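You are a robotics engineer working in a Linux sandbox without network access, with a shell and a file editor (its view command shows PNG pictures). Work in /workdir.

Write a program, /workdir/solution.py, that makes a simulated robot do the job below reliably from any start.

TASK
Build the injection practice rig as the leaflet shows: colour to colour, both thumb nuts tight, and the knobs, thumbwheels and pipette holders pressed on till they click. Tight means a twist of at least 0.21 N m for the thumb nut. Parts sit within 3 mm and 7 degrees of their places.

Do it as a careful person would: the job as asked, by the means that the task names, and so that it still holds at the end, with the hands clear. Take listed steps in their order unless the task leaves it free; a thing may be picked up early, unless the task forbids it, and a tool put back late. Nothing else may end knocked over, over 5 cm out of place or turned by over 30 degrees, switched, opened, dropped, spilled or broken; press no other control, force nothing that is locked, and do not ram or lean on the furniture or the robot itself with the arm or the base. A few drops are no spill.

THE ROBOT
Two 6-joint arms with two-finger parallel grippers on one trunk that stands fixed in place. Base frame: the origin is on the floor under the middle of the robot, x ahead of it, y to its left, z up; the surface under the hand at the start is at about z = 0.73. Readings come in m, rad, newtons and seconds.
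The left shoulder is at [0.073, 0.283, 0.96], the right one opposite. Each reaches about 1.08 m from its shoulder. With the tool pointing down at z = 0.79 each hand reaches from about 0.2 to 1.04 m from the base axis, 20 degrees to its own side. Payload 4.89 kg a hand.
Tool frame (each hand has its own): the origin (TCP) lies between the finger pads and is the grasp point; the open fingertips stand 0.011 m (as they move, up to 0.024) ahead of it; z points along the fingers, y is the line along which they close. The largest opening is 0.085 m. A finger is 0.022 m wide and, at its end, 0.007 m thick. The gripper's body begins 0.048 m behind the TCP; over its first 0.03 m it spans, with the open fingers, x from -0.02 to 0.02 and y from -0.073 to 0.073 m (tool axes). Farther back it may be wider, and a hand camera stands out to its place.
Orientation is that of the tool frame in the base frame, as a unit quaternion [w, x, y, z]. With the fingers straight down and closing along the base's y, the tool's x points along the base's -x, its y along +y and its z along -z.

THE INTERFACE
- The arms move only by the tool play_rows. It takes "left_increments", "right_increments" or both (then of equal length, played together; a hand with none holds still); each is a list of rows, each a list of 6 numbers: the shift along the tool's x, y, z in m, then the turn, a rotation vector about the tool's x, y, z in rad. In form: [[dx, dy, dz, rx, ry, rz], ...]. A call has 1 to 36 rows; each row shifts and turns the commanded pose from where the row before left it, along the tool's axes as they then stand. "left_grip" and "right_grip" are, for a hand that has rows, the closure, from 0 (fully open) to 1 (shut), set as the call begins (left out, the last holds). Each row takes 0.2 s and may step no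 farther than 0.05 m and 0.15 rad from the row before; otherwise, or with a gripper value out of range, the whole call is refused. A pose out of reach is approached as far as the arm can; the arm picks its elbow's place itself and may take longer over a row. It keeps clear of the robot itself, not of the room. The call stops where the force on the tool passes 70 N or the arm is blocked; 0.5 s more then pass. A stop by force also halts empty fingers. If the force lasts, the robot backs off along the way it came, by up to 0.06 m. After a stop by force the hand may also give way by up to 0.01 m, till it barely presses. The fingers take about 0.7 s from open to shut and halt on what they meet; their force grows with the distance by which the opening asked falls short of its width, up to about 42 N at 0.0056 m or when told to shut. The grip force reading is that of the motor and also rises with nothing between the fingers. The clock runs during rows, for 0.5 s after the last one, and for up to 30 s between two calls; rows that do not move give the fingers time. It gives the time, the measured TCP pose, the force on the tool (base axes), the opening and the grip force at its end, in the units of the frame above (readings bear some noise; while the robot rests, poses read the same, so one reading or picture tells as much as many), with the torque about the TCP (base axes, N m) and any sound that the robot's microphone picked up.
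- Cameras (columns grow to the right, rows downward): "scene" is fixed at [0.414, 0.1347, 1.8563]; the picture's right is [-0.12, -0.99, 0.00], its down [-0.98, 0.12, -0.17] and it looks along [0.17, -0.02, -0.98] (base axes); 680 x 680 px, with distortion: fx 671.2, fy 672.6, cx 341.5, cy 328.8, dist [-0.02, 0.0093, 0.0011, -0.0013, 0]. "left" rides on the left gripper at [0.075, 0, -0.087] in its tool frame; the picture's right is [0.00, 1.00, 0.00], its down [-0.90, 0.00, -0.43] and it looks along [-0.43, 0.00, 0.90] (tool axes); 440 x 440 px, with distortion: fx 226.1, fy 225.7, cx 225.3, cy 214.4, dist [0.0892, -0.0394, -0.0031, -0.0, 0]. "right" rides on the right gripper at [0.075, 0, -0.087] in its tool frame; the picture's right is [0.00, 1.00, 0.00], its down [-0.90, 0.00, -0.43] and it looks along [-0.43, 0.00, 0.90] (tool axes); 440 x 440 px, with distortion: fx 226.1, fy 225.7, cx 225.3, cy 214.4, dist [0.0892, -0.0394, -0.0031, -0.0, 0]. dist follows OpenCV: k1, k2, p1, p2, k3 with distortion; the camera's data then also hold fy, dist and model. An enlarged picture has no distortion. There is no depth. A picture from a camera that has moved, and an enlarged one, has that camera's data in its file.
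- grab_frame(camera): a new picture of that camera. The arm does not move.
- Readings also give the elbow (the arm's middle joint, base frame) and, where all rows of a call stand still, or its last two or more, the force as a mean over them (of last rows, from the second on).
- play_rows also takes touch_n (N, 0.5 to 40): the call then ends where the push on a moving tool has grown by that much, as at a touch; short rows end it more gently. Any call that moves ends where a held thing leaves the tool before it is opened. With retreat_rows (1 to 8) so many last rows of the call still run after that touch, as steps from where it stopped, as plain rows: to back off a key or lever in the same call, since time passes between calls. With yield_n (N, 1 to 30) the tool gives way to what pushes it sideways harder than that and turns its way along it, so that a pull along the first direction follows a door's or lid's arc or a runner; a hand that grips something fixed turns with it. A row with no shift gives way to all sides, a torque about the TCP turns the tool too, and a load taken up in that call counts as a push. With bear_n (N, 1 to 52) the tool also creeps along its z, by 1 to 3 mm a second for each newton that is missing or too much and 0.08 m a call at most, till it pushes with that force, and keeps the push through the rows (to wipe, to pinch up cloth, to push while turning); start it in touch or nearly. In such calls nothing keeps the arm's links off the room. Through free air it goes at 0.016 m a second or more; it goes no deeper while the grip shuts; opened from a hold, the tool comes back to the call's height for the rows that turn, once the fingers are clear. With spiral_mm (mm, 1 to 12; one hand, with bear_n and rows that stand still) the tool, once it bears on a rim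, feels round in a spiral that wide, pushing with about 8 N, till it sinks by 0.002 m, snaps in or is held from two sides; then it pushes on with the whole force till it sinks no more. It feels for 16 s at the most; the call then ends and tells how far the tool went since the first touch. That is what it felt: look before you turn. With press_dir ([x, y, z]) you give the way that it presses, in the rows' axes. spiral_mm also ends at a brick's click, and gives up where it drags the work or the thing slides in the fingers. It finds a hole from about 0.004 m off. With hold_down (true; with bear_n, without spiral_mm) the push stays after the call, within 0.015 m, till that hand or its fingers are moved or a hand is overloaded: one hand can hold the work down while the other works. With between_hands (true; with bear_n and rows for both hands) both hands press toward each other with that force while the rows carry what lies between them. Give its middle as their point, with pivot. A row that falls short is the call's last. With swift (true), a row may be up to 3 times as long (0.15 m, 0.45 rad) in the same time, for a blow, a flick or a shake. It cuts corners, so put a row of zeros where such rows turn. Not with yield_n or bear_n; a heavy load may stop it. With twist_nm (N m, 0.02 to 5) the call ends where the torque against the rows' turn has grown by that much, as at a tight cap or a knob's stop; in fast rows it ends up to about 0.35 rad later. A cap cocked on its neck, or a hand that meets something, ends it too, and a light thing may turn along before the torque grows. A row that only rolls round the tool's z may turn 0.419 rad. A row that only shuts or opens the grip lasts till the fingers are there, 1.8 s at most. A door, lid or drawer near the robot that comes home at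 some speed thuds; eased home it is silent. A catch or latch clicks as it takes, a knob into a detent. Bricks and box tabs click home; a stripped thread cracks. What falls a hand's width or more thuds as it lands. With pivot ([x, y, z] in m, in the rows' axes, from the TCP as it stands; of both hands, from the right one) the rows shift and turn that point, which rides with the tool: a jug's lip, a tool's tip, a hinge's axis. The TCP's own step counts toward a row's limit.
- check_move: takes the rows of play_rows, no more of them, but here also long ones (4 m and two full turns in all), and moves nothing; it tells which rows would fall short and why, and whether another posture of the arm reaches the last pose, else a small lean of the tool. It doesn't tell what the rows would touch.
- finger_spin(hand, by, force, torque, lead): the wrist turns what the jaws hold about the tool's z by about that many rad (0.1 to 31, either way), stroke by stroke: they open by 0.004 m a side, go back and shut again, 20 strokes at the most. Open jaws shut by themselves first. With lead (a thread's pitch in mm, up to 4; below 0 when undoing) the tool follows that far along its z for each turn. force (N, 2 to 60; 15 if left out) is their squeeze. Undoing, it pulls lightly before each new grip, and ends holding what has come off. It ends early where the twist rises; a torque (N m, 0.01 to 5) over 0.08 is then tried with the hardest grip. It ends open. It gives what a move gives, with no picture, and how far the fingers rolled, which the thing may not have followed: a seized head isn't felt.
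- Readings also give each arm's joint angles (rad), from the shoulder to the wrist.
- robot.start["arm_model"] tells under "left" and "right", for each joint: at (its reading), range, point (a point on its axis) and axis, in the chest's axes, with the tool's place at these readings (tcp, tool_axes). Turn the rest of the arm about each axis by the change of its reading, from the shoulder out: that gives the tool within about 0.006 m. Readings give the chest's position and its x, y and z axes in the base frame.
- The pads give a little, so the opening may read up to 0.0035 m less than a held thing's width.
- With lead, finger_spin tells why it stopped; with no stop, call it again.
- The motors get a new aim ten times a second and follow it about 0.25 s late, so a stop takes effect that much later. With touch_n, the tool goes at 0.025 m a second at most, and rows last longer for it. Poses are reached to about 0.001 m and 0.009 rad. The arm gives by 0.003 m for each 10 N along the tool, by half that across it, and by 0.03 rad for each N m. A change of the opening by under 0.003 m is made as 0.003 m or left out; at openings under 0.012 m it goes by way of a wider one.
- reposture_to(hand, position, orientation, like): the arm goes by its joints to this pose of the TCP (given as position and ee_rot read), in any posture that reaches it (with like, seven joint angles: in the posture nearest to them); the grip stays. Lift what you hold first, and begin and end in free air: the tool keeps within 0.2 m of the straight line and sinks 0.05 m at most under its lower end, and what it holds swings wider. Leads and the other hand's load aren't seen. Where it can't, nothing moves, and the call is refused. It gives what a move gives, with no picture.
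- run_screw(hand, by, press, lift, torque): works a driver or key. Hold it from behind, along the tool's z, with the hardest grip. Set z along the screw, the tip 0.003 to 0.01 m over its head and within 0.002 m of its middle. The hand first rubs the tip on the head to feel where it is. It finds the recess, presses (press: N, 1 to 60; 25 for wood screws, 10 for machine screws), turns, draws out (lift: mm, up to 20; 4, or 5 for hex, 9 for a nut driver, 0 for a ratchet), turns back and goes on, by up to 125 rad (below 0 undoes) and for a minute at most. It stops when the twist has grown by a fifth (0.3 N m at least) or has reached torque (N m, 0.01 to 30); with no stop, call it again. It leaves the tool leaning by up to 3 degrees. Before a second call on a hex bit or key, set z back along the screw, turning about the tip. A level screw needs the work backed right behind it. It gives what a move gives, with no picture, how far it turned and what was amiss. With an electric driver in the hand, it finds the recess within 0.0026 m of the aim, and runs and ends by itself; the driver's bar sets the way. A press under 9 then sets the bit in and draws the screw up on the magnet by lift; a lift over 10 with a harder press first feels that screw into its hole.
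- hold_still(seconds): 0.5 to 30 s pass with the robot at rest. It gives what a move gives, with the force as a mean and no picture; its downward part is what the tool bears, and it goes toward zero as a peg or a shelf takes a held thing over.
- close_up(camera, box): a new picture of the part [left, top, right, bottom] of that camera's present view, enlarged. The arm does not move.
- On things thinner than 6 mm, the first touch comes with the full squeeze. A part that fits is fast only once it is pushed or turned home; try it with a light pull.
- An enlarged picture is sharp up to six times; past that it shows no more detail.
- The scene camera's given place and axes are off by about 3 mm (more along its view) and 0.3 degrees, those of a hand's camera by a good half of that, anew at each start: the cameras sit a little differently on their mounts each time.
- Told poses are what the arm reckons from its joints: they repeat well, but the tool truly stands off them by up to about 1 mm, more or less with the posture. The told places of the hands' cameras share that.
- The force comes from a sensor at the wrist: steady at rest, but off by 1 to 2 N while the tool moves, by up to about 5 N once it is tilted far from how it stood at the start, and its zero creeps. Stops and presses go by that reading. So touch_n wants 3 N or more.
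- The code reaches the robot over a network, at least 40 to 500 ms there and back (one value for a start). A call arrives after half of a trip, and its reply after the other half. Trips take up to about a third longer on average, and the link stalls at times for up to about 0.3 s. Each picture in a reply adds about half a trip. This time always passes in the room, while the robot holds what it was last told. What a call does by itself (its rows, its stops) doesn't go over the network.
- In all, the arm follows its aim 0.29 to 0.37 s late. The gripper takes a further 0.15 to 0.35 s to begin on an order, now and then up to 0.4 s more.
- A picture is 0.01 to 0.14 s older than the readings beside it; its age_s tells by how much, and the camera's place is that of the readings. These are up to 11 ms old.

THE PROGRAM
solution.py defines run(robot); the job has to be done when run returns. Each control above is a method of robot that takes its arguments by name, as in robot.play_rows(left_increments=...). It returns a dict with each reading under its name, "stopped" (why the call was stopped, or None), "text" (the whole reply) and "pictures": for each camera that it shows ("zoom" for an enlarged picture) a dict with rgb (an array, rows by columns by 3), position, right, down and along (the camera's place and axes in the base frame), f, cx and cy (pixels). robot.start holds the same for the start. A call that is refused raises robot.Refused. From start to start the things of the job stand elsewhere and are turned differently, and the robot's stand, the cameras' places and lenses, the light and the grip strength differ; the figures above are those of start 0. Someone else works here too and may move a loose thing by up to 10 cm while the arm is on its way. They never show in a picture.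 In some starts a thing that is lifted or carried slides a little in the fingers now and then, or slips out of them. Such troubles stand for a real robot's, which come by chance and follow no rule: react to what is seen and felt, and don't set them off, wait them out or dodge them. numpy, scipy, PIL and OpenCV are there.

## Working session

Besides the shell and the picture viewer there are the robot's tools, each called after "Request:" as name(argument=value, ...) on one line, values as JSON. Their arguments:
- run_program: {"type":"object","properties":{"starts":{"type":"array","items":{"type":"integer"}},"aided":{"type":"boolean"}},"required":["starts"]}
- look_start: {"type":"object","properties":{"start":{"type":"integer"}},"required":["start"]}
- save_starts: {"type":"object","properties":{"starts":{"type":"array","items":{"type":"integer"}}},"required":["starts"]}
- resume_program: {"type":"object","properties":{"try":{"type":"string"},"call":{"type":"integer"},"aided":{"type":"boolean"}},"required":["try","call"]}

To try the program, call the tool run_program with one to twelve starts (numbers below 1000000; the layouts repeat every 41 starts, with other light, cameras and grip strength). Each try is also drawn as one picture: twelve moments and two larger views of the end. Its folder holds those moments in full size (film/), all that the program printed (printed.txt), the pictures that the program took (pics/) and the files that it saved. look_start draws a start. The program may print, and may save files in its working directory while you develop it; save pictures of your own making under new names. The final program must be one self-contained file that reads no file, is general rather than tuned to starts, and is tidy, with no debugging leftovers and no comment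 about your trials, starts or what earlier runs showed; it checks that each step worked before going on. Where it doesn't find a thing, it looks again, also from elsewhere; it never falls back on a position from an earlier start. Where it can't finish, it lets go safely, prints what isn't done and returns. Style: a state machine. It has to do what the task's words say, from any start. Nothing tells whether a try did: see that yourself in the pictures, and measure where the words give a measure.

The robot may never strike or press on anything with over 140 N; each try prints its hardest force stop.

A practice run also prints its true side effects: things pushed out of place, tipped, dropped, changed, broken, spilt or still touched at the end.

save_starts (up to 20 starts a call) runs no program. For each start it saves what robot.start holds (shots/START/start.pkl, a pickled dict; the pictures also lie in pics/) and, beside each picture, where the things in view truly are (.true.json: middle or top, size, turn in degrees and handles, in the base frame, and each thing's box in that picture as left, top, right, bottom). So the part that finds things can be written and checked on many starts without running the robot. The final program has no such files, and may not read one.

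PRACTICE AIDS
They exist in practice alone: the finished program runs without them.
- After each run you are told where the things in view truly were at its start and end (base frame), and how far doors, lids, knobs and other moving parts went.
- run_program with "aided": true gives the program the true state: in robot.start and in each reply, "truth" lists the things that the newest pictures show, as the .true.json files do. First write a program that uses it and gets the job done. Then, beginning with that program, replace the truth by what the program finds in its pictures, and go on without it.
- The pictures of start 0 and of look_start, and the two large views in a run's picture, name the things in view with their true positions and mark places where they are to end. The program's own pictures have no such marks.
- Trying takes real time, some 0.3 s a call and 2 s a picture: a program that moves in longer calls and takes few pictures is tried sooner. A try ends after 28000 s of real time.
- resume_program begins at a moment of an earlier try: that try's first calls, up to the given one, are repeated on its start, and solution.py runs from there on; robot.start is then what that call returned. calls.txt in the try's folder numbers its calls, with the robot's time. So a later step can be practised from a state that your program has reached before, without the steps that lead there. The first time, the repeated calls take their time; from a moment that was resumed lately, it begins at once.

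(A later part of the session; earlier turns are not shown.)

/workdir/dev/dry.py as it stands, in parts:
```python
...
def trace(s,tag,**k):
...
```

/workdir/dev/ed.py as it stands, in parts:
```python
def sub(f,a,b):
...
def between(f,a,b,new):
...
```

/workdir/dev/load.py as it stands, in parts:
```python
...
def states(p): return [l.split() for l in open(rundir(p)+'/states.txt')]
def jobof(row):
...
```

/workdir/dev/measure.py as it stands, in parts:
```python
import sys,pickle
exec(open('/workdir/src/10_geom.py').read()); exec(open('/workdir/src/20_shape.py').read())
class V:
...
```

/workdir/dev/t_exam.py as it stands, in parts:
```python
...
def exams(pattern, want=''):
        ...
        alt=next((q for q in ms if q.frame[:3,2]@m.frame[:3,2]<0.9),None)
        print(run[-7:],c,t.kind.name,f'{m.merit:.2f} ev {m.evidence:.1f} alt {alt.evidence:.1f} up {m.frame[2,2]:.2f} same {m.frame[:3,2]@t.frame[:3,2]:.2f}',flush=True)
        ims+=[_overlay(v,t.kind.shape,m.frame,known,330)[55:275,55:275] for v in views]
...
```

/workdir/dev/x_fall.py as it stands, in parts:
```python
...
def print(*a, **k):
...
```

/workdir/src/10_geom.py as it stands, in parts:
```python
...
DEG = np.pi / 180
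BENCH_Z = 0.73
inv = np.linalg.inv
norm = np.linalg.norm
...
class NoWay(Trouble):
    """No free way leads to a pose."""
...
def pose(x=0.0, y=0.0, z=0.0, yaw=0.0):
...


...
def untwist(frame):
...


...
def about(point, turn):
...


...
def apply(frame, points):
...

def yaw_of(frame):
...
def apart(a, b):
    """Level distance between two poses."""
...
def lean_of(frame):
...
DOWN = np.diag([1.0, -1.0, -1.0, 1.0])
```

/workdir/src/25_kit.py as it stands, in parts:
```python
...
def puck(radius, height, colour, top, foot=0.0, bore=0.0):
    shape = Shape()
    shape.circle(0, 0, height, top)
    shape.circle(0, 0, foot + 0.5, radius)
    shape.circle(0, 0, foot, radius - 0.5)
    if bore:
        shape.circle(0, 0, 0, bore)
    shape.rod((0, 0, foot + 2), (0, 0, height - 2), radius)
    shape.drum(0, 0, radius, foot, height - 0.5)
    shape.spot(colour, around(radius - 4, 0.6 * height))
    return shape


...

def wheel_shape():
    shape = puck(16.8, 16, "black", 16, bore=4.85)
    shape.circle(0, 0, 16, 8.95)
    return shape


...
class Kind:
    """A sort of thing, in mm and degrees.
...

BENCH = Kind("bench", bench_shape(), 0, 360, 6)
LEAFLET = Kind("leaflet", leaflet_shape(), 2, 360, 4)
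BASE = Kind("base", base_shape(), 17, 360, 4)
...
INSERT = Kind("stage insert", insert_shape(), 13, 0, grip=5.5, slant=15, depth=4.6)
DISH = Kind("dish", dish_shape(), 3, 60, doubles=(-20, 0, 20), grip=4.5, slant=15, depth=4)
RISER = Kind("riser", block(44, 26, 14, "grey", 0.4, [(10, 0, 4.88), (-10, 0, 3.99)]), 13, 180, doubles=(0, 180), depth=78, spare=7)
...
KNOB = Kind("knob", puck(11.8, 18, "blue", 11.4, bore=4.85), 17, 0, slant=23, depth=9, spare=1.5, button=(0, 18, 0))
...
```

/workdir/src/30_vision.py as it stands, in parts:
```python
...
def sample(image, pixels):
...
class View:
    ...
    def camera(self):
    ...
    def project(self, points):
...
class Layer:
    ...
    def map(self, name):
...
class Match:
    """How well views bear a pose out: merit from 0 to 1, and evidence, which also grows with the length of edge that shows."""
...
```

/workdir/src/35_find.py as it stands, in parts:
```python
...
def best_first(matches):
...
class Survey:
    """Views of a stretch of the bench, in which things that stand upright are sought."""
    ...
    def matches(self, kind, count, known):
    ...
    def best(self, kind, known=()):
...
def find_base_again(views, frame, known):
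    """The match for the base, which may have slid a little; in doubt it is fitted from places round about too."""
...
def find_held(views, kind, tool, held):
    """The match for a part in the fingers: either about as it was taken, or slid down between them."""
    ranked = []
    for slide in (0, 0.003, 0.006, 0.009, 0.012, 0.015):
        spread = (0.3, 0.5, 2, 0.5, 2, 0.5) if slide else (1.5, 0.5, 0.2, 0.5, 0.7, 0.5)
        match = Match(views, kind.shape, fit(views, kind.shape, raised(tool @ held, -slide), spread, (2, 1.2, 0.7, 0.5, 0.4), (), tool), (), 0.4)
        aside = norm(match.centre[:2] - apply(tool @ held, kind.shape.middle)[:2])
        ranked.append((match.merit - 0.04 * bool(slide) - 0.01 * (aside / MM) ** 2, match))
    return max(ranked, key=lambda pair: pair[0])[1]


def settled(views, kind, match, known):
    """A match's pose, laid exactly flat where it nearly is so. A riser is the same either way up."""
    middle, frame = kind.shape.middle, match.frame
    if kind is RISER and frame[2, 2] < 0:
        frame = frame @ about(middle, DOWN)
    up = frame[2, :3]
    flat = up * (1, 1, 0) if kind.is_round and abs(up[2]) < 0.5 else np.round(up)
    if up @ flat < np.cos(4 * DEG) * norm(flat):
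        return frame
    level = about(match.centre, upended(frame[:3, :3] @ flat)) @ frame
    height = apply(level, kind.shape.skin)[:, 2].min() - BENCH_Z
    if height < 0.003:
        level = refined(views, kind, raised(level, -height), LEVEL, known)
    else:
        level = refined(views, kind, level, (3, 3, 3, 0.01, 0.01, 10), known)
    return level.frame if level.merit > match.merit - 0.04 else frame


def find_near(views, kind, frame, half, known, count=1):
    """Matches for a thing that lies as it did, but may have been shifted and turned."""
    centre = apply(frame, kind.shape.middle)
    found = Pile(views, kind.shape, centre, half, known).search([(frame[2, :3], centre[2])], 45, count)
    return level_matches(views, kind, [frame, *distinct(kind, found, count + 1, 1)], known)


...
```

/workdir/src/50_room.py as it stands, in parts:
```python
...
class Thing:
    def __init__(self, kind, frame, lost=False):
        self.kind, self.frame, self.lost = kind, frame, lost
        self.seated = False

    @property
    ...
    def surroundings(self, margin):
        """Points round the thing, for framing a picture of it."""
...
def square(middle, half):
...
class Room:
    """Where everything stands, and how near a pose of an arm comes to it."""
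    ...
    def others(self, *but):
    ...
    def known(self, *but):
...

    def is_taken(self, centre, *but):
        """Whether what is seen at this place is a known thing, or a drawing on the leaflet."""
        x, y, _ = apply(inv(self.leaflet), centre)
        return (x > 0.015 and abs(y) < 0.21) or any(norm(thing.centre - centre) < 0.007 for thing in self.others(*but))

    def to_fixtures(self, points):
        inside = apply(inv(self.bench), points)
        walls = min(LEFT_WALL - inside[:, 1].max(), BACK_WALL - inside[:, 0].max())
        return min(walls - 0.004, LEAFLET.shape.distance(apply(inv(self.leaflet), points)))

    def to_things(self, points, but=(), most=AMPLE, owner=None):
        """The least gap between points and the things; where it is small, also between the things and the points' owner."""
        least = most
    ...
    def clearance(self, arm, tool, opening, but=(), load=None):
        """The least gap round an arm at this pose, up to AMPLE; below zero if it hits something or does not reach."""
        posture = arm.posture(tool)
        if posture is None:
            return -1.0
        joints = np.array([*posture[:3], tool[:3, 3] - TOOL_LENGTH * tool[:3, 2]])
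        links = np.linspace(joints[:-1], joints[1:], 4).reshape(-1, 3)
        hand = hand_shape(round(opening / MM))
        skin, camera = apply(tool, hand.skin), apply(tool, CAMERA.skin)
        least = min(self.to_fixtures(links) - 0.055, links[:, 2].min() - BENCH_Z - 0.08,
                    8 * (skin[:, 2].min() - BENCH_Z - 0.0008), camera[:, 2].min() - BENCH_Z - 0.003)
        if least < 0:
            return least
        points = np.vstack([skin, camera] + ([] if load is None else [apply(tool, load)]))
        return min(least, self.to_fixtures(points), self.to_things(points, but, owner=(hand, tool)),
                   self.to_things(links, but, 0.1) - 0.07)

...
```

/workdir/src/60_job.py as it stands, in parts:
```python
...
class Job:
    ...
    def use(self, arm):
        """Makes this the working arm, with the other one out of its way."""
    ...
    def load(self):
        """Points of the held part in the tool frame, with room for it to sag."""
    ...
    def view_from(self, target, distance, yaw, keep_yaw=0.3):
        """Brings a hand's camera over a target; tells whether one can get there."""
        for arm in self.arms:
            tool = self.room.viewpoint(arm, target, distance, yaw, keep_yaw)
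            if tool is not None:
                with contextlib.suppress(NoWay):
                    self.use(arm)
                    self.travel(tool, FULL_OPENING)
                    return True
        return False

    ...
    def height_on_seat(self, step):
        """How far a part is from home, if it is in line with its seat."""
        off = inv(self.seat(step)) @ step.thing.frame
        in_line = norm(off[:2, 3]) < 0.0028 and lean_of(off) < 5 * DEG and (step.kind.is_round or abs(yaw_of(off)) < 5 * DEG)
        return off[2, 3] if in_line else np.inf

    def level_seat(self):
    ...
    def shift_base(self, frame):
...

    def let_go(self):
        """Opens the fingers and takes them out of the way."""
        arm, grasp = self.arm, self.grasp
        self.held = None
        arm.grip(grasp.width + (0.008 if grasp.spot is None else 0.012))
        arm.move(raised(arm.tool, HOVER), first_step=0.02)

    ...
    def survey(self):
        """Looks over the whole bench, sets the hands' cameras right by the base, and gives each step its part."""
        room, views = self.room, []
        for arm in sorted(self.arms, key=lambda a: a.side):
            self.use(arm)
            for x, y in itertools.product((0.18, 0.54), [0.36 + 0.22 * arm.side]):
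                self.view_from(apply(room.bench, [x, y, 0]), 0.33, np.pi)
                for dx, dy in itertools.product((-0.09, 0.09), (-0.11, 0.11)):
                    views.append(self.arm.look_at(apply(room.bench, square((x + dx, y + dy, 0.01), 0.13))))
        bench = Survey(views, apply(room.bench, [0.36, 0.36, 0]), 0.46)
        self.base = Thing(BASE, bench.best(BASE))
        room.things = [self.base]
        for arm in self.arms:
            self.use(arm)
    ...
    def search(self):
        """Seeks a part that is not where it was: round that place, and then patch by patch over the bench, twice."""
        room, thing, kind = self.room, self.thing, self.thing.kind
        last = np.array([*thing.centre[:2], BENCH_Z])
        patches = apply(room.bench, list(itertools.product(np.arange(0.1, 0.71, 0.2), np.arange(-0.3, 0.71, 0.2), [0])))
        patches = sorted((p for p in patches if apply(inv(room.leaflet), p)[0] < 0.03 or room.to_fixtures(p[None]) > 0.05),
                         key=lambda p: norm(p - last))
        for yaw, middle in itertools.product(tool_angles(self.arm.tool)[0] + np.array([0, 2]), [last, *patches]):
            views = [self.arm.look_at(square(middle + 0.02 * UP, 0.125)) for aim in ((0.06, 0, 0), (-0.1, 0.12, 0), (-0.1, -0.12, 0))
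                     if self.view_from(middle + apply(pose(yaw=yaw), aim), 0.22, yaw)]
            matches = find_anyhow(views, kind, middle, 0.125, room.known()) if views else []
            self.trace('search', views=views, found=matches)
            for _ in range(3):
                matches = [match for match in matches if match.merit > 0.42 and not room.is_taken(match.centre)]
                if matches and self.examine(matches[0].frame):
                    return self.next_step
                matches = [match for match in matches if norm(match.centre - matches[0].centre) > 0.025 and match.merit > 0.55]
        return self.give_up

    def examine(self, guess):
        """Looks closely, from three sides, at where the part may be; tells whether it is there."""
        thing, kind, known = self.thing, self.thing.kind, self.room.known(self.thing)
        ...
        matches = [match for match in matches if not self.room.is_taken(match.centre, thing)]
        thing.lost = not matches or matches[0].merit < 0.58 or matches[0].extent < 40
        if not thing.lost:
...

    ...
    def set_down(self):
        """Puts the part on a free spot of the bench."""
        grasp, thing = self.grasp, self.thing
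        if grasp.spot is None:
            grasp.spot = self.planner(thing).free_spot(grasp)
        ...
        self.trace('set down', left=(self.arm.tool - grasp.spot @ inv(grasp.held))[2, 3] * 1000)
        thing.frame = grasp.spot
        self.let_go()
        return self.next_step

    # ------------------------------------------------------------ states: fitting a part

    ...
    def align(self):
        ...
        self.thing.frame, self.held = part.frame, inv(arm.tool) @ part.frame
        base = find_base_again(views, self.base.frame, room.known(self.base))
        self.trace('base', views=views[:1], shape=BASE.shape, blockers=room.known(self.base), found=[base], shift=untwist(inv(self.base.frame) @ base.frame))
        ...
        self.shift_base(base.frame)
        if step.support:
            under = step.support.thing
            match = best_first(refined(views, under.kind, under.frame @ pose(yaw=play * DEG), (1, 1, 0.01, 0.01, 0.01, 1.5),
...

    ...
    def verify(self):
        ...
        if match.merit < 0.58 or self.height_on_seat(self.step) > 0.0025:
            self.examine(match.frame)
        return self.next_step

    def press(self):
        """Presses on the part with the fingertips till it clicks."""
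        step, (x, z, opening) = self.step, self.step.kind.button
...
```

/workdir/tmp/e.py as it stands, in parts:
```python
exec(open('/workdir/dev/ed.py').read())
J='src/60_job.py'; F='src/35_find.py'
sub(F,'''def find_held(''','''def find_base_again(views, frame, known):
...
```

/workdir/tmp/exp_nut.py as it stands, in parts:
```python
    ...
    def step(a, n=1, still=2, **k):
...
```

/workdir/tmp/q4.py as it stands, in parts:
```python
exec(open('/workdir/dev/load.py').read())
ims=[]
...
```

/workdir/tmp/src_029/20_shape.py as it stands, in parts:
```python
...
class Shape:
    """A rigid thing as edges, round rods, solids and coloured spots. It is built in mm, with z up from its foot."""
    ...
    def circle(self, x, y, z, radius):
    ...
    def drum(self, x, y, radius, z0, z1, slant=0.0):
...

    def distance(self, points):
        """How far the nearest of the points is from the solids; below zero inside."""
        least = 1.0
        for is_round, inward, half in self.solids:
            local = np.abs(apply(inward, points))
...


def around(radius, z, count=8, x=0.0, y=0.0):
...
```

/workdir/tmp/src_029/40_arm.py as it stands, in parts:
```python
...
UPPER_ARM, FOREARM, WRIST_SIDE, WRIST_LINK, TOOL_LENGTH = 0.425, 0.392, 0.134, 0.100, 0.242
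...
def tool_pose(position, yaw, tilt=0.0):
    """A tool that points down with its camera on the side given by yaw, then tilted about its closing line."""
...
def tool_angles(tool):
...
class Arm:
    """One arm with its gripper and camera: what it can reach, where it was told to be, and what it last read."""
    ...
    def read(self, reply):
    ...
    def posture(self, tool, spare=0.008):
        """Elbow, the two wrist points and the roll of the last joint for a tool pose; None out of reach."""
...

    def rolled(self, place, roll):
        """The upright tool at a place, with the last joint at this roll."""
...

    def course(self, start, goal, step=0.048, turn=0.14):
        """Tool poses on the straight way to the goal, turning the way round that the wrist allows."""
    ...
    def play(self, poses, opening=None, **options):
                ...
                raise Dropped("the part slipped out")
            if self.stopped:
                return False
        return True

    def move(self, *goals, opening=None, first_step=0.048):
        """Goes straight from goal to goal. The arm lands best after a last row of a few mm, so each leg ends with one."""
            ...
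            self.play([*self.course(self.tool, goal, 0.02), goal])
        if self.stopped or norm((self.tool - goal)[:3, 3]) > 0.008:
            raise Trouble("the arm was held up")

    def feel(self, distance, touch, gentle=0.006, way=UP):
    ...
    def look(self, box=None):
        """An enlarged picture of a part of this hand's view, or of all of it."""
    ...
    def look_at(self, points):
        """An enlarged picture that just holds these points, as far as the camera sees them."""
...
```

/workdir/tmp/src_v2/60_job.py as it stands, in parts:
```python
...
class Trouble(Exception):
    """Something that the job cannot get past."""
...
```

View /workdir/runs/031_start20/film.png

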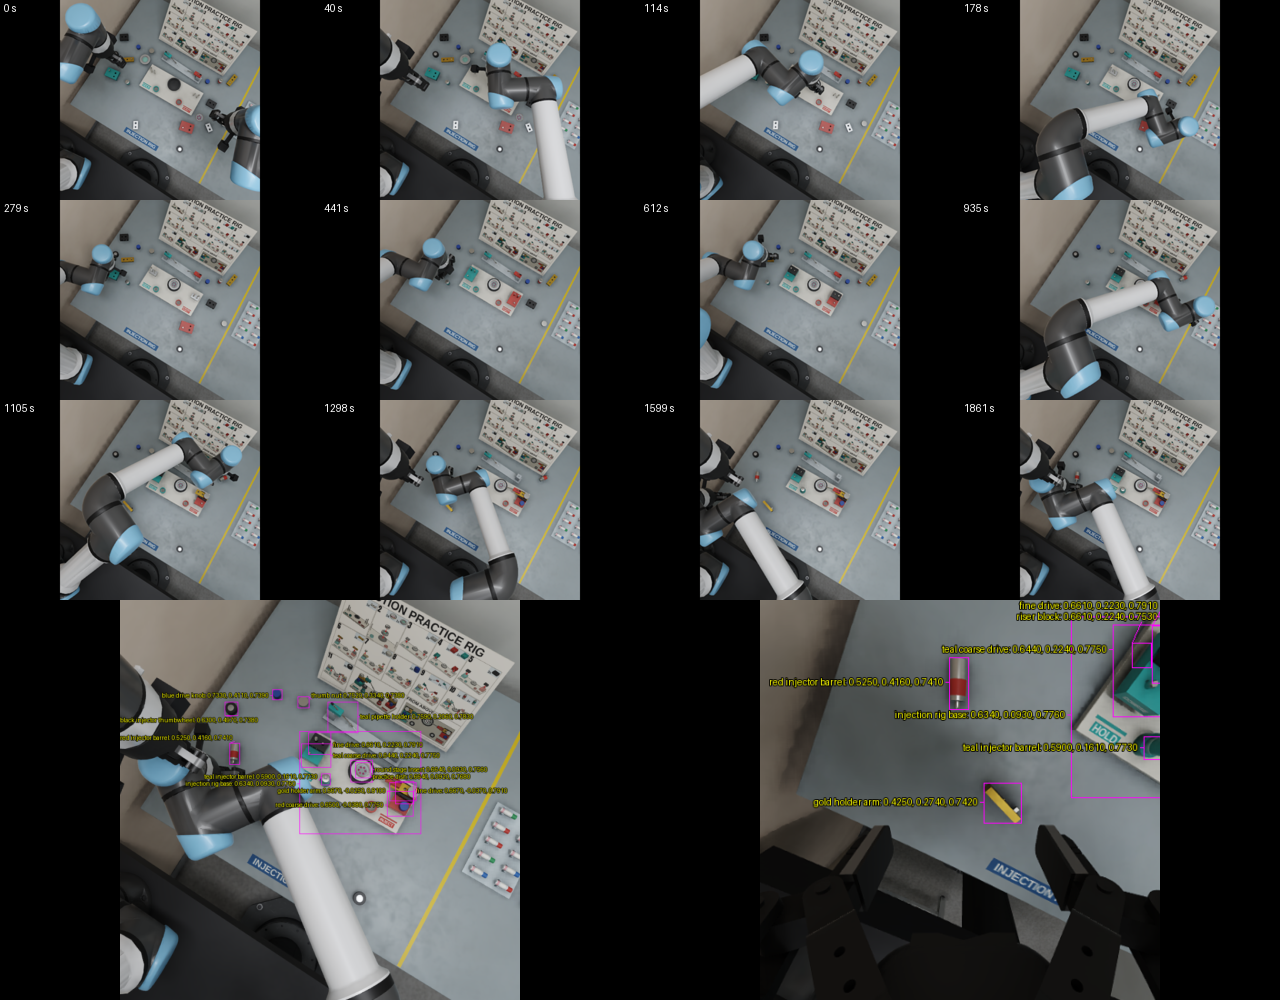

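```bash
cd /workdir && for r in 17 20; do sed -n '/== .* riser on the red/,/== .* teal coarse/p' runs/031_start$r/trace.txt | cut -c1-150; done; python - <<'E'
import glob,cv2,numpy as np,re,ast
fs=[]
for r,ns in (('17',(25,27,30,31)),('20',(24,26,29,30))):
    for n in ns: fs+=sorted(glob.glob(f'/workdir/runs/031_start{r}/t{n:03d}_*.jpg'))[:1]
ims=[cv2.resize(cv2.imread(f),(380,380)) for f in fs]
cv2.imwrite('/workdir/tmp/a.png',np.vstack([np.hstack(ims[i:i+4]) for i in range(0,len(ims),4)]))
for l in open('/workdir/runs/031_start20/moves.txt'):
    c=int(l.split()[0])
    if 230<c<360:
        v=[ast.literal_eval(x) for x in re.findall(r'\[[^\]]*\]',l)]
        if np.linalg.norm(v[-1])>7: print(l[:200].strip())
E
```

```text
== call 78 t=146 cpu=29 real=320 riser on the red side
   24 plan riser left w26 o40 ang [-156.    0.] tcp [-0. -0. 27.]
   25 approach merit 0.84/113
   26 gripped 26.0 left=0.09
   27 in hand merit 0.82/100 shift [-0.3 0.5 0.2 -0.2 0.2 -0.1]
   28 base merit 0.95/296 shift [-0.2 -0.2 0.2 0.1 0.1 -0.1]
   29 lowered shift [0.0 -3.8 -2.1 -0.1 -0.8 1.0] shorts=[6.0 -4.9]
   30 verify merit 0.26/77 shift [0.3 -1.0 0.3 0.4 -1.5 1.2]
   31 examine merit 0.74/308 ev 7.8 alt 6.7 at [65.6 0.4 2.5] lie=[-0.00 -0.00 1.00]
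   32 plan riser left w26 o40 ang [87.  0.] tcp [-0. -0. 30.]
   33 approach merit 0.81/96
   34 gripped 26.0 left=-0.17
   35 in hand merit 0.84/100 shift [-0.3 0.4 2.3 -0.3 -0.3 0.2]
   36 base merit 0.95/302 shift [-0.7 -2.0 0.1 -0.0 0.1 -0.7]
   37 lowered shift [-0.8 -0.1 -0.2 -0.4 -0.7 0.4] shorts=[70.2 59.0 -6.8]
   38 verify merit 0.82/72 shift [0.9 0.0 0.1 -0.2 0.4 -0.2]
== call 114 t=249 cpu=37 real=567 teal coarse drive on the teal side
== call 86 t=172 cpu=43 real=366 riser on the red side
   23 plan riser left w26 o40 ang [53.  0.] tcp [-0. -0. 27.]
   24 approach merit 0.91/113
   25 gripped 26.0 left=0.59
   26 in hand merit 0.79/100 shift [-0.1 0.3 0.1 -0.2 -0.1 -0.1]
   27 base merit 0.96/291 shift [-0.3 0.4 0.1 0.0 0.1 0.0]
   28 lowered shift [-0.9 -4.5 -2.5 -0.4 -0.1 0.7] shorts=[12.0 -4.4]
   29 verify merit 0.29/73 shift [0.8 -0.5 0.1 -0.0 -0.4 1.2]
   30 examine merit 0.80/314 ev 8.9 alt 7.4 at [64.9 -0.4 2.4] lie=[-0.00 0.00 1.00]
   31 plan riser left w26 o40 ang [90.  0.] tcp [-0. -0. 30.]
   32 approach merit 0.83/97
   33 gripped 26.0 left=-0.24
   34 in hand merit 0.75/94 shift [-0.7 0.1 0.4 -0.1 0.4 -0.7]
   35 base merit 0.94/304 shift [0.4 -2.4 0.4 -0.0 0.1 -0.9]
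   36 lowered shift [-0.6 0.1 -1.9 -0.2 0.0 -0.5] shorts=[61.1 -5.1]
   37 verify merit 0.87/74 shift [0.8 0.0 -0.1 -0.0 0.1 -0.3]
== call 121 t=270 cpu=51 real=600 teal coarse drive on the teal side
```

View /workdir/tmp/a.png

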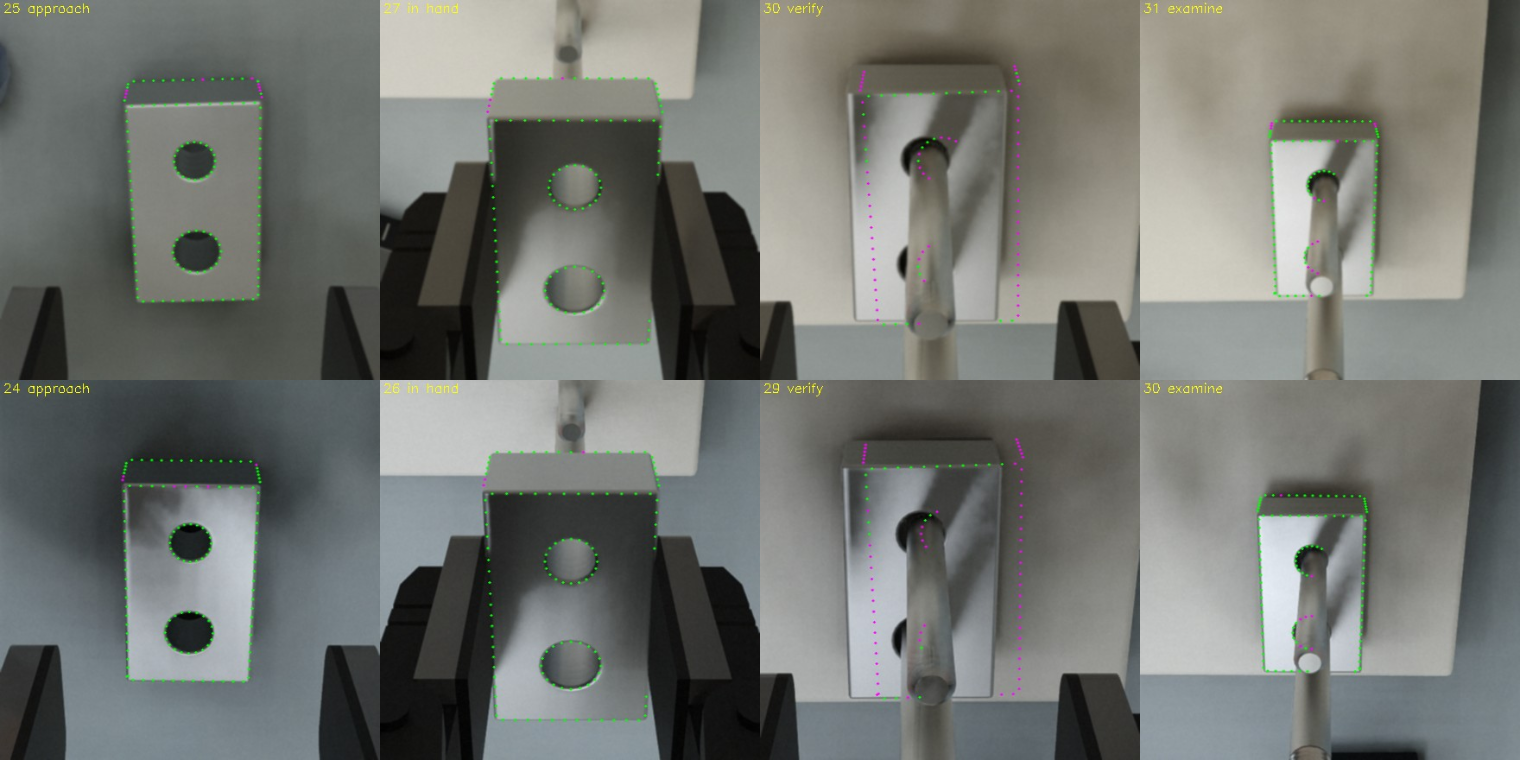

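```bash
cd /workdir && cat > tmp/e1.py <<'E'
exec(open('/workdir/dev/ed.py').read())
sub('src/25_kit.py',"    shape.circle(0, 0, foot, radius - 0.5)\n","")
sub('src/25_kit.py','''def wheel_shape():''','''def bore_shape():
    """The rim of a knob's bore, which alone tells its two ends apart."""
    shape = Shape()
    shape.circle(0, 0, 0, 4.7)
    shape.drum(0, 0, 11.8, 0, 17.5)
    return shape


def wheel_shape():''')
sub('src/25_kit.py','bore=4.85','bore=4.7')
sub('src/25_kit.py','''BENCH = Kind(''','''KNOB_BORE = bore_shape()
BENCH = Kind(''')
sub('src/35_find.py','''    """A match's pose, laid exactly flat where it nearly is so. A riser is the same either way up."""
    middle, frame = kind.shape.middle, match.frame
    if kind is RISER and frame[2, 2] < 0:
        frame = frame @ about(middle, DOWN)
''','''    """A match's pose, laid exactly flat where it nearly is so. A riser is the same either way up, and a knob nearly."""
    frame, flipped = match.frame, match.frame @ about(kind.shape.middle, DOWN)
    if kind is RISER and frame[2, 2] < 0:
        frame = flipped
    if kind is KNOB:
        frame = best_first(Match(views, KNOB_BORE, way_up, known, 1.5) for way_up in (frame, flipped))[0].frame
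''')
sub('src/35_find.py',"    for slide in (0, 0.003, 0.006, 0.009, 0.012, 0.015):","    for slide in np.arange(0, max(2 * kind.half[2] - kind.grip, 0.016), 0.003):")
sub('src/40_arm.py','''    def rolled(self, place, roll):''','''    def to_partner(self, points):
        """The least distance from points to the other arm at its rest: to the line of its hand or of its upper arm."""
        hand = points - self.rest[:3, 3] * (1, -1, 1)
        hand[:, 2] = np.minimum(hand[:, 2], 0)
        upper_arm = points[:, :2] - (self.shoulder[0] + 0.02, self.side * WRIST_SIDE - self.shoulder[1])
        return min(norm(hand, axis=1).min(), norm(upper_arm, axis=1).min())

    def rolled(self, place, roll):''')
sub('src/40_arm.py','''        if self.stopped or norm((self.tool - goal)[:3, 3]) > 0.008:
            raise Trouble("the arm was held up")
''','''        if self.stopped:
            raise Trouble("the arm was held up")
        if norm((self.tool - goal)[:3, 3]) > 0.008:
            raise NoWay("the arm fell short")
''')
sub('src/50_room.py',"links[:, 2].min() - BENCH_Z - 0.08,\n","links[:, 2].min() - BENCH_Z - 0.08, arm.to_partner(links) - 0.15,\n")
between('src/50_room.py','    def is_taken(','    def to_fixtures','''    def is_taken(self, centre, *but):
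        """Whether what is seen at this place is a known thing, a piece of the rig, or a drawing on the leaflet."""
        def claims(thing):
            is_round, inward, half = thing.kind.shape.solids[0]
            off = np.abs(apply(inward @ inv(thing.frame), centre))
            is_inside = (off < half + 0.001).all() and not (is_round and norm(off[:2]) > half[0])
            return is_inside if thing.seated else norm(off) < 0.007

        x, y, _ = apply(inv(self.leaflet), centre)
        return (x > 0.015 and abs(y) < 0.21) or any(map(claims, self.others(*but)))

''')
E
python tmp/e1.py; grep -n "seated" src/60_job.py | cut -c1-140; sed -i 's/        print(run\[-7:\],c,t.kind.name/        m.frame=settled(views,t.kind,m,known)\n        if t.kind is KNOB: print([round(Match(views,KNOB_BORE,f,known,1.5).evidence,1) for f in (m.frame,m.frame@about(t.kind.shape.middle,DOWN))],end=" ")\n&/' dev/t_exam.py; python dev/t_exam.py '031*' knob,wheel
```

```text
18:        return self.thing is not None and self.thing.seated
141:            if thing.seated or thing is self.base:
399:                under.seated, under.lost = False, True
520:        thing.seated = True
550:                    thing.seated, thing.lost = False, True
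[np.float64(-0.0), np.float64(-2.1)] start17 505 knob 0.85 ev 7.1 alt 3.7 up 1.00 same 1.00
start18 146 thumbwheel 0.56 ev 2.2 alt 2.2 up -0.96 same 1.00
[np.float64(1.0), np.float64(-0.3)] start18 617 knob 0.84 ev 6.8 alt 5.8 up 0.04 same 1.00
[np.float64(1.1), np.float64(-0.6)] start20 468 knob 0.82 ev 6.6 alt 5.9 up -0.00 same 1.00
[np.float64(0.4), np.float64(-0.1)] start21 477 knob 0.81 ev 6.3 alt 6.3 up 0.01 same -1.00
[np.float64(2.2), np.float64(-0.0)] _start4 439 knob 0.89 ev 7.7 alt 6.4 up -1.00 same -1.00
[np.float64(2.3), np.float64(-0.0)] _start6 582 knob 0.86 ev 7.2 alt 6.7 up -1.00 same 1.00
_start6 833 thumbwheel 0.75 ev 6.1 alt 5.6 up -0.00 same 1.00
[np.float64(0.7), np.float64(0.4)] _start8 519 knob 0.81 ev 6.4 alt 6.3 up -0.03 same 1.00
```

```bash
cd /workdir && cat > tmp/q5.py <<'E'
import sys; src=open('/workdir/dev/t_exam.py').read().split("if __name__")[0]; exec(src)
right={'17':1,'18':1,'20':1,'21':-1,'t4':-1,'t6':1,'t8':-1}
for run,c,job,views in exams('031*','knob'):
    t=job.thing; known=job.room.known(t); f=t.frame; g=f@about(t.kind.shape.middle,DOWN)
    if right[run[-2:]]<0: f,g=g,f
    out=[]
    for reach in (0.5,0.7,1.0,1.5): out.append('%.1f/%.1f'%tuple(Match(views,KNOB_BORE,q,known,reach).evidence for q in (f,g)))
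    def dark(q):
        tot=[]
        for v in views:
            ring=apply(q,np.array(around(0.003,0)+around(0.0075,0)))
            facing=-(v.camera[:3,3]-q[:3,3])@q[:3,2]/norm(v.camera[:3,3]-q[:3,3])
            if facing>0.1:
                val=sample(v.image,v.project(ring)[0][None])[0,:,2]; tot.append((round(float(facing),2),round(float(val[:8].mean()/val[8:].mean()),2)))
        return tot
    print(run,out,dark(f),dark(g))
E
python tmp/q5.py
```

```text
031_start17 ['-0.0/-2.1', '-0.0/-2.1', '-0.0/-2.1', '-0.0/-2.1'] [] [(0.94, 1.0), (0.92, 1.0), (0.92, 0.98)]
031_start18 ['1.1/-0.7', '1.1/-0.7', '1.2/-0.7', '1.1/-0.6'] [(0.13, 1.03), (0.18, 0.71)] [(0.24, 0.98)]
031_start20 ['0.9/-0.8', '1.0/-0.7', '1.1/-0.6', '1.1/-0.6'] [(0.1, 0.96), (0.23, 0.91)] [(0.28, 0.98)]
031_start21 ['-0.1/-0.1', '0.1/0.0', '0.4/0.2', '0.6/0.3'] [(0.26, 0.5)] [(0.32, 0.99)]
031_start4 ['1.4/-0.0', '1.7/-0.0', '2.0/-0.0', '2.2/-0.0'] [(0.91, 0.26), (0.91, 0.21), (0.9, 0.29)] []
031_start6 ['2.0/-0.0', '2.2/-0.0', '2.2/-0.0', '2.3/-0.0'] [(0.99, 0.34), (1.0, 0.45), (0.75, 0.22)] []
031_start8 ['0.1/-0.4', '0.3/-0.1', '0.6/0.1', '0.7/0.3'] [(0.37, 0.43)] [(0.11, 0.97)]
```

```bash
cd /workdir && cat > tmp/e2.py <<'E'
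exec(open('/workdir/dev/ed.py').read())
sub('src/35_find.py',"way_up, known, 1.5)","way_up, known, 0.9)")
sub('src/35_find.py','''    """Matches for a thing that lies as it did, but may have been shifted and turned."""''','''    """Matches for a thing that lies as it did, but may have been shifted and turned, though not end for end."""''')
sub('src/35_find.py','''45, count)
''','''45, count)
    found = [other for other in found if other[:3, 2] @ frame[:3, 2] > 0]
''')
J='src/60_job.py'
between(J,'''            for x, y in itertools.product((0.18, 0.54)''','''        for arm in self.arms:
            self.use(arm)
            close''','''            strips = (0.47, 0.69) if arm.side > 0 else (-0.19, 0.03, 0.25)
            for x in (0.09, 0.27, 0.45, 0.63):
                self.view_from(apply(room.bench, [x - 0.07, np.mean(strips), 0]), 0.33, np.pi)
                views += [self.arm.look_at(apply(room.bench, square((x, y, 0.01), 0.13))) for y in strips]
        bench = Survey(views, apply(room.bench, [0.36, 0.28, 0]), 0.56)
        self.base = Thing(BASE, bench.best(BASE), seated=True)
        room.things = [self.base]
''')
sub('src/50_room.py','''    def __init__(self, kind, frame, lost=False):
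        self.kind, self.frame, self.lost = kind, frame, lost
        self.seated = False
''','''    """One thing of the kit and its pose. It is lost while that pose is in doubt, and seated once it belongs to the rig."""

    def __init__(self, kind, frame, lost=False, seated=False):
        self.kind, self.frame, self.lost, self.seated = kind, frame, lost, seated
''')
sub(J,"            if thing.seated or thing is self.base:","            if thing.seated:")
sub(J,'''        in_line = norm(off[:2, 3]) < 0.0028 and lean_of(off) < 5 * DEG and (step.kind.is_round or abs(yaw_of(off)) < 5 * DEG)
        return off[2, 3] if in_line else np.inf
''','''        is_level = lean_of(off) < (5 if step.needs_fastening else 2.5) * DEG
        is_square = step.kind.is_round or abs(yaw_of(off)) < 5 * DEG
        return off[2, 3] if norm(off[:2, 3]) < 0.0028 and is_level and is_square else np.inf
''')
sub(J,'''    def let_go(self):''','''    def check_base(self, views):
        """Measures anew where the base stands, since it slides easily."""
        base = find_base_again(views, self.base.frame, self.room.known(self.base))
        self.trace('base', views=views[:1], shape=BASE.shape, blockers=self.room.known(self.base), found=[base], shift=untwist(inv(self.base.frame) @ base.frame))
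        if base.merit < 0.6:
            self.shift_base(Survey([*views, self.arm.look()], self.base.frame[:3, 3], 0.3).best(BASE))
            raise Trouble("the base has moved")
        self.shift_base(base.frame)

    def let_go(self):''')
between(J,'''        base = find_base_again(views, self.base.frame, room.known(self.base))''','''        if step.support:
            under''','''        self.check_base(views)
''')
sub(J,'''            self.examine(match.frame)
        return self.next_step

    def press''','''            self.examine(match.frame)
            self.check_base([self.arm.look_at(self.base.surroundings(0))])
        return self.next_step

    def press''')
sub(J,'''        """Puts the part on a free spot of the bench."""
        grasp, thing = self.grasp, self.thing
''','''        """Puts the part on a free spot of the bench; unless it was just being shifted upright, looks how it lies there."""
        grasp, thing = self.grasp, self.thing
        is_in_doubt = grasp.spot is None or thing.frame[2, 2] < 0.7
''')
sub(J,'''        thing.frame = grasp.spot
        self.let_go()
''','''        thing.frame = grasp.spot
        self.let_go()
        if is_in_doubt:
            self.examine(thing.frame)
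''')
between(J,'''        """Seeks a part that is not where''','''        room, thing, kind''','''        """Seeks a part round the place where it was, then patch by patch over the bench; then again, content with less."""
''')
sub(J,'''        for yaw, middle in itertools.product(tool_angles(self.arm.tool)[0] + np.array([0, 2]), [last, *patches]):
''','''        first = tool_angles(self.arm.tool)[0]
        for (yaw, least), middle in itertools.product(((first, 0.65), (first + 2, 0.58)), [last, *patches]):
''')
sub(J,"if matches and self.examine(matches[0].frame):","if matches and self.examine(matches[0].frame, least):")
sub(J,"    def examine(self, guess):","    def examine(self, guess, least=0.58):")
sub(J,"matches[0].merit < 0.58 or matches[0].extent < 40","matches[0].merit < least or matches[0].extent < 40")
E
python tmp/e2.py; cat runs/029*/trace.txt runs/031*/trace.txt | grep " verify merit" | sed 's/.*merit //; s/[][]//g; s/\// /' | awk '$1>0.58{t=sqrt($7*$7+$8*$8); n++; if(t>1.3) print $0} END{print n}' | tr '\n' ';'; cat runs/0[23]*/trace.txt | grep " examine merit" | awk '{split($4,a,"/"); if(a[1]>=0.55 && a[1]<0.72) printf "%s ",$4}'
```

```text
0.94 172 shift -0.2 0.5 0.2 1.7 0.2 0.1;0.78 41 shift -0.4 -0.1 -0.3 -0.6 1.2 -0.1;0.85 56 shift 0.4 0.1 0.5 -1.1 0.9 -0.1;0.87 74 shift 0.9 0.4 0.4 -0.2 -1.5 -0.6;0.94 173 shift -0.2 0.3 0.2 1.4 -0.2 -0.1;0.80 62 shift -0.7 -0.8 0.6 1.6 -0.2 -0.1;0.84 57 shift -0.0 0.1 0.4 -1.5 0.3 0.2;0.93 173 shift -0.3 -0.4 0.2 2.5 -0.2 0.1;0.83 58 shift 0.2 -0.0 0.5 0.3 1.5 0.0;0.92 171 shift -0.1 0.6 0.3 2.5 -0.1 -0.3;0.93 171 shift 0.4 0.8 0.3 2.5 -0.0 0.2;0.84 58 shift -0.0 -0.0 0.4 -0.1 1.6 0.0;0.94 171 shift -0.1 0.6 0.4 1.6 -0.1 0.2;182;0.69/196 0.60/66 0.57/206 0.55/186 0.58/203 0.57/201 0.60/204 0.57/200 0.59/199 0.56/202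 0.55/195 0.57/194 0.55/202 0.57/201 0.58/189 0.56/193 0.59/187 0.57/197 0.56/199 0.59/197 0.69/388 
```

```bash
cd /workdir && cat > tmp/e3.py <<'E'
exec(open('/workdir/dev/ed.py').read())
J='src/60_job.py'
sub(J,"(5 if step.needs_fastening else 2.5)","(2.5 if step.kind in (INSERT, DISH) else 5)")
sub(J,'''            self.examine(match.frame)
            self.check_base([self.arm.look_at(self.base.surroundings(0))])
''','''            self.check_base([self.arm.look_at(self.base.surroundings(0))])
            self.examine(match.frame)
''')
between('src/50_room.py','            is_round, inward, half = thing','\n        x, y, _ = apply(inv(self.leaflet)','''            if thing.seated:
                return thing.kind.shape.distance(apply(inv(thing.frame), [centre]), body_only=True) < 0
            return norm(thing.centre - centre) < 0.007
''')
sub('src/20_shape.py','''    def distance(self, points):
        """How far the nearest of the points is from the solids; below zero inside."""
        least = 1.0
        for is_round, inward, half in self.solids:''','''    def distance(self, points, body_only=False):
        """How far the nearest of the points is from the solids, or from the first of them; below zero inside."""
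        least = 1.0
        for is_round, inward, half in self.solids[:1] if body_only else self.solids:''')
E
python tmp/e3.py; sed -n 36,52p src/50_room.py; cat > dev/x_reach.py <<'E'

def run(robot):
    rng = np.random.default_rng(2); out = []
    arms = [Arm(robot, 'right'), Arm(robot, 'left')]
    room = Room(pose(0.3, 0, BENCH_Z), pose(2, 0, BENCH_Z))
    for arm, other in (arms, arms[::-1]):
        other.move(other.rest)
        arm.move(tool_pose([0.55, 0.2 * arm.side, 0.95], np.pi))
        n = 0
        while n < 700:
            if n % 2: T = tool_pose([rng.uniform(0.28, 0.7), -arm.side * rng.uniform(0, 0.55), rng.uniform(0.76, 1.08)], rng.uniform(-np.pi, np.pi), rng.uniform(-45, 65) * DEG)
            else: T = tool_pose([rng.uniform(0.28, 0.9), rng.uniform(-0.4, 0.6), rng.uniform(0.76, 0.95)], rng.uniform(-np.pi, np.pi), rng.choice([-45, -40, 45, 50, 55, 60, 65]) * DEG)
            if room.clearance(arm, T, 0.04) < 0: continue
            poses = arm.course(arm.tool, T, 0.08, 0.25)
            if len(poses) > 36 or any(room.clearance(arm, p, 0.04) < 0 for p in poses): continue
            chain = [arm.tool, *poses]
            rows = [untwist(inv(a) @ b).round(8).tolist() for a, b in zip(chain, chain[1:])]
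            txt = robot.check_move(**{arm.name + '_increments': rows})['text']
            out.append((arm.name, arm.shoulder, poses, txt)); n += 1
    pickle.dump(out, open('reach.pkl', 'wb'))
E
./build.sh dev/hook.py dev/x_reach.py
```

```text
    def others(self, *but):
        return [thing for thing in self.things if thing not in but and not thing.lost]

    def known(self, *but):
        return [(thing.kind.shape, thing.frame) for thing in self.others(*but)]

    def is_taken(self, centre, *but):
        """Whether what is seen at this place is a known thing, a piece of the rig, or a drawing on the leaflet."""
        def claims(thing):
            if thing.seated:
                return thing.kind.shape.distance(apply(inv(thing.frame), [centre]), body_only=True) < 0
            return norm(thing.centre - centre) < 0.007

        x, y, _ = apply(inv(self.leaflet), centre)
        return (x > 0.015 and abs(y) < 0.21) or any(map(claims, self.others(*but)))

    def to_fixtures(self, points):
```

Request:
run_program(starts=[17], aided=true)

```text
start 17: the program ran to its end; ended at 244 s after 1404 calls; force stops 0; side effects: none; picture: runs/033_start17/film.png
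truly, at the start (base frame, m): injection rig base middle [0.632, 0.133, 0.776], turned -91.0 degrees; riser block middle [0.659, 0.347, 0.737], turned -50.0 degrees; teal coarse drive middle [0.379, 0.235, 0.745], turned -1.0 degrees; fine drive middle [0.545, 0.427, 0.739], turned -55.0 degrees; gold holder arm middle [0.636, 0.425, 0.74], turned -17.0 degrees; teal injector barrel middle [0.468, 0.147, 0.757], turned 127.0 degrees; riser block middle [0.718, -0.161, 0.737], turned -154.0 degrees; red coarse drive middle [0.433, -0.073, 0.745], turned 41.0 degrees; fine drive middle [0.573, -0.093, 0.739], turned -23.0 degrees; gold holder arm middle [0.492, -0.202, 0.74], turned -13.0 degrees; red injector barrel middle [0.578, -0.195, 0.757], turned -172.0 degrees; round stage insert middle [0.765, 0.278, 0.737], turned -92.0 degrees; practice dish middle [0.782, -0.098, 0.736], turned -52.0 degrees; thumb nut middle [0.905, 0.313, 0.738], turned -151.0 degrees; blue drive knob middle [0.618, 0.487, 0.739], turned -153.0 degrees; black injector thumbwheel middle [0.785, 0.379, 0.738], turned 21.0 degrees
truly, at the end (base frame, m): injection rig base middle [0.632, 0.133, 0.776], turned -91.0 degrees; riser block middle [0.659, 0.347, 0.737], turned -50.0 degrees; teal coarse drive middle [0.379, 0.235, 0.745], turned -1.0 degrees; fine drive middle [0.545, 0.427, 0.739], turned -55.0 degrees; gold holder arm middle [0.636, 0.425, 0.74], turned -17.0 degrees; teal injector barrel middle [0.468, 0.147, 0.757], turned 127.0 degrees; riser block middle [0.718, -0.161, 0.737], turned -154.0 degrees; red coarse drive middle [0.433, -0.073, 0.745], turned 41.0 degrees; fine drive middle [0.573, -0.093, 0.739], turned -23.0 degrees; gold holder arm middle [0.492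, -0.202, 0.74], turned -13.0 degrees; red injector barrel middle [0.578, -0.195, 0.757], turned -172.0 degrees; round stage insert middle [0.765, 0.278, 0.737], turned -92.0 degrees; practice dish middle [0.782, -0.098, 0.736], turned -52.0 degrees; thumb nut middle [0.905, 0.313, 0.738], turned -151.0 degrees; blue drive knob middle [0.618, 0.487, 0.739], turned -153.0 degrees; black injector thumbwheel middle [0.785, 0.379, 0.738], turned 21.0 degrees
```

```bash
cd /workdir && cat > tmp/q2.py <<'E'
exec(open('/workdir/dev/load.py').read())
import re
out=pickle.load(open('/workdir/runs/033_start17/reach.pkl','rb'))
job=jobof(states('031_start17')[5]); arms={a.name:a for a in job.arms}
def feat(a,T):
    e,w,w2,roll=a.posture(T); across=(w-w2)/norm(w-w2)
    return T[:3,2]@across
ok=[]; n=0
for name,sh,poses,txt in out:
    a=arms[name]
    if 'short' in txt:
        i=int(re.search(r'row (\d+)',txt)[1]); T=poses[i-1]; n+=1
        if n<30: print(name,T[:3,3],np.round(np.array(tool_angles(T))/DEG),[np.round(q,2).tolist() for q in a.posture(T)], round(feat(a,T),2), re.search(r'\(row \d+: ([^;]*;[^;]*)',txt)[1].replace('the arm would','').replace('short by',''))
    else: ok.append(feat(a,poses[-1]))
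print(n,np.sort(ok)[-12:],np.sort(ok)[:3])
E
python tmp/q2.py
```

```text
right [ 0.85 -0.28  0.9 ] [-58.  65.] [[0.4, -0.33, 1.2], [0.69, -0.25, 0.95], [0.66, -0.12, 0.95], -2.18] 0.87  meet the robot's body;  0.031 m and 0.227 rad
right [ 0.57 -0.32  0.78] [-65.  65.] [[0.35, -0.31, 1.25], [0.43, -0.29, 0.86], [0.38, -0.16, 0.86], -1.77] 0.9  meet the robot's body;  0.011 m and 0.122 rad
right [0.75 0.15 0.92] [-38.  60.] [[0.34, -0.15, 1.13], [0.61, 0.11, 1.02], [0.51, 0.21, 1.02], -1.84] 0.85  meet the robot's body;  0.007 m and 0.052 rad
right [ 0.62 -0.08  0.76] [-42.  60.] [[0.34, -0.21, 1.2], [0.47, -0.11, 0.85], [0.39, 0.0, 0.85], -1.94] 0.85  meet the robot's body;  0.009 m and 0.105 rad
right [ 0.64 -0.12  0.94] [-48.  60.] [[0.26, -0.29, 1.31], [0.49, -0.13, 1.04], [0.42, -0.02, 1.04], -1.86] 0.86  meet the robot's body;  0.004 m and 0.087 rad
right [ 0.46 -0.29  0.84] [-48.  65.] [[0.3, -0.29, 1.29], [0.3, -0.29, 0.9], [0.24, -0.17, 0.9], -2.07] 0.88  meet the robot's body;  0.015 m and 0.227 rad
right [ 0.5  -0.02  0.87] [-39.  65.] [[0.23, -0.22, 1.29], [0.37, -0.05, 0.97], [0.26, 0.04, 0.97], -1.6] 0.91  meet the robot's body;  0.006 m and 0.087 rad
right [0.78 0.1  0.83] [-36.  60.] [[0.36, -0.16, 1.11], [0.63, 0.06, 0.92], [0.54, 0.16, 0.92], -2.02] 0.84  meet the robot's body;  0.017 m and 0.122 rad
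left [ 0.51 -0.19  0.84] [17. 60.] [[0.24, 0.13, 1.21], [0.38, -0.1, 0.92], [0.26, -0.17, 0.92], 2.04] 0.84  meet the robot's body;  0.02 m and 0.157 rad
left [ 0.32 -0.07  1.05] [ 8. 60.] [[0.1, 0.33, 1.37], [0.21, 0.03, 1.14], [0.08, -0.01, 1.14], 2.0] 0.85  meet the robot's body;  0.017 m and 0.14 rad
left [ 0.42 -0.09  0.9 ] [23. 65.] [[0.18, 0.19, 1.3], [0.29, -0.03, 0.99], [0.17, -0.09, 0.99], 1.72] 0.9  meet the robot's body;  0.015 m and 0.14 rad
left [0.72 0.02 0.79] [41. 60.] [[0.36, 0.2, 1.17], [0.57, 0.04, 0.88], [0.49, -0.06, 0.88], 1.98] 0.84  meet the robot's body;  0.013 m and 0.105 rad
left [0.85 0.38 0.82] [71. 65.] [[0.43, 0.36, 1.16], [0.71, 0.32, 0.88], [0.69, 0.19, 0.88], 1.97] 0.89  meet the robot's body;  0.03 m and 0.175 rad
13 [0.85 0.86 0.86 0.86 0.86 0.87 0.87 0.88 0.88 0.89 0.89 0.9 ] [-0.91 -0.91 -0.91]
```

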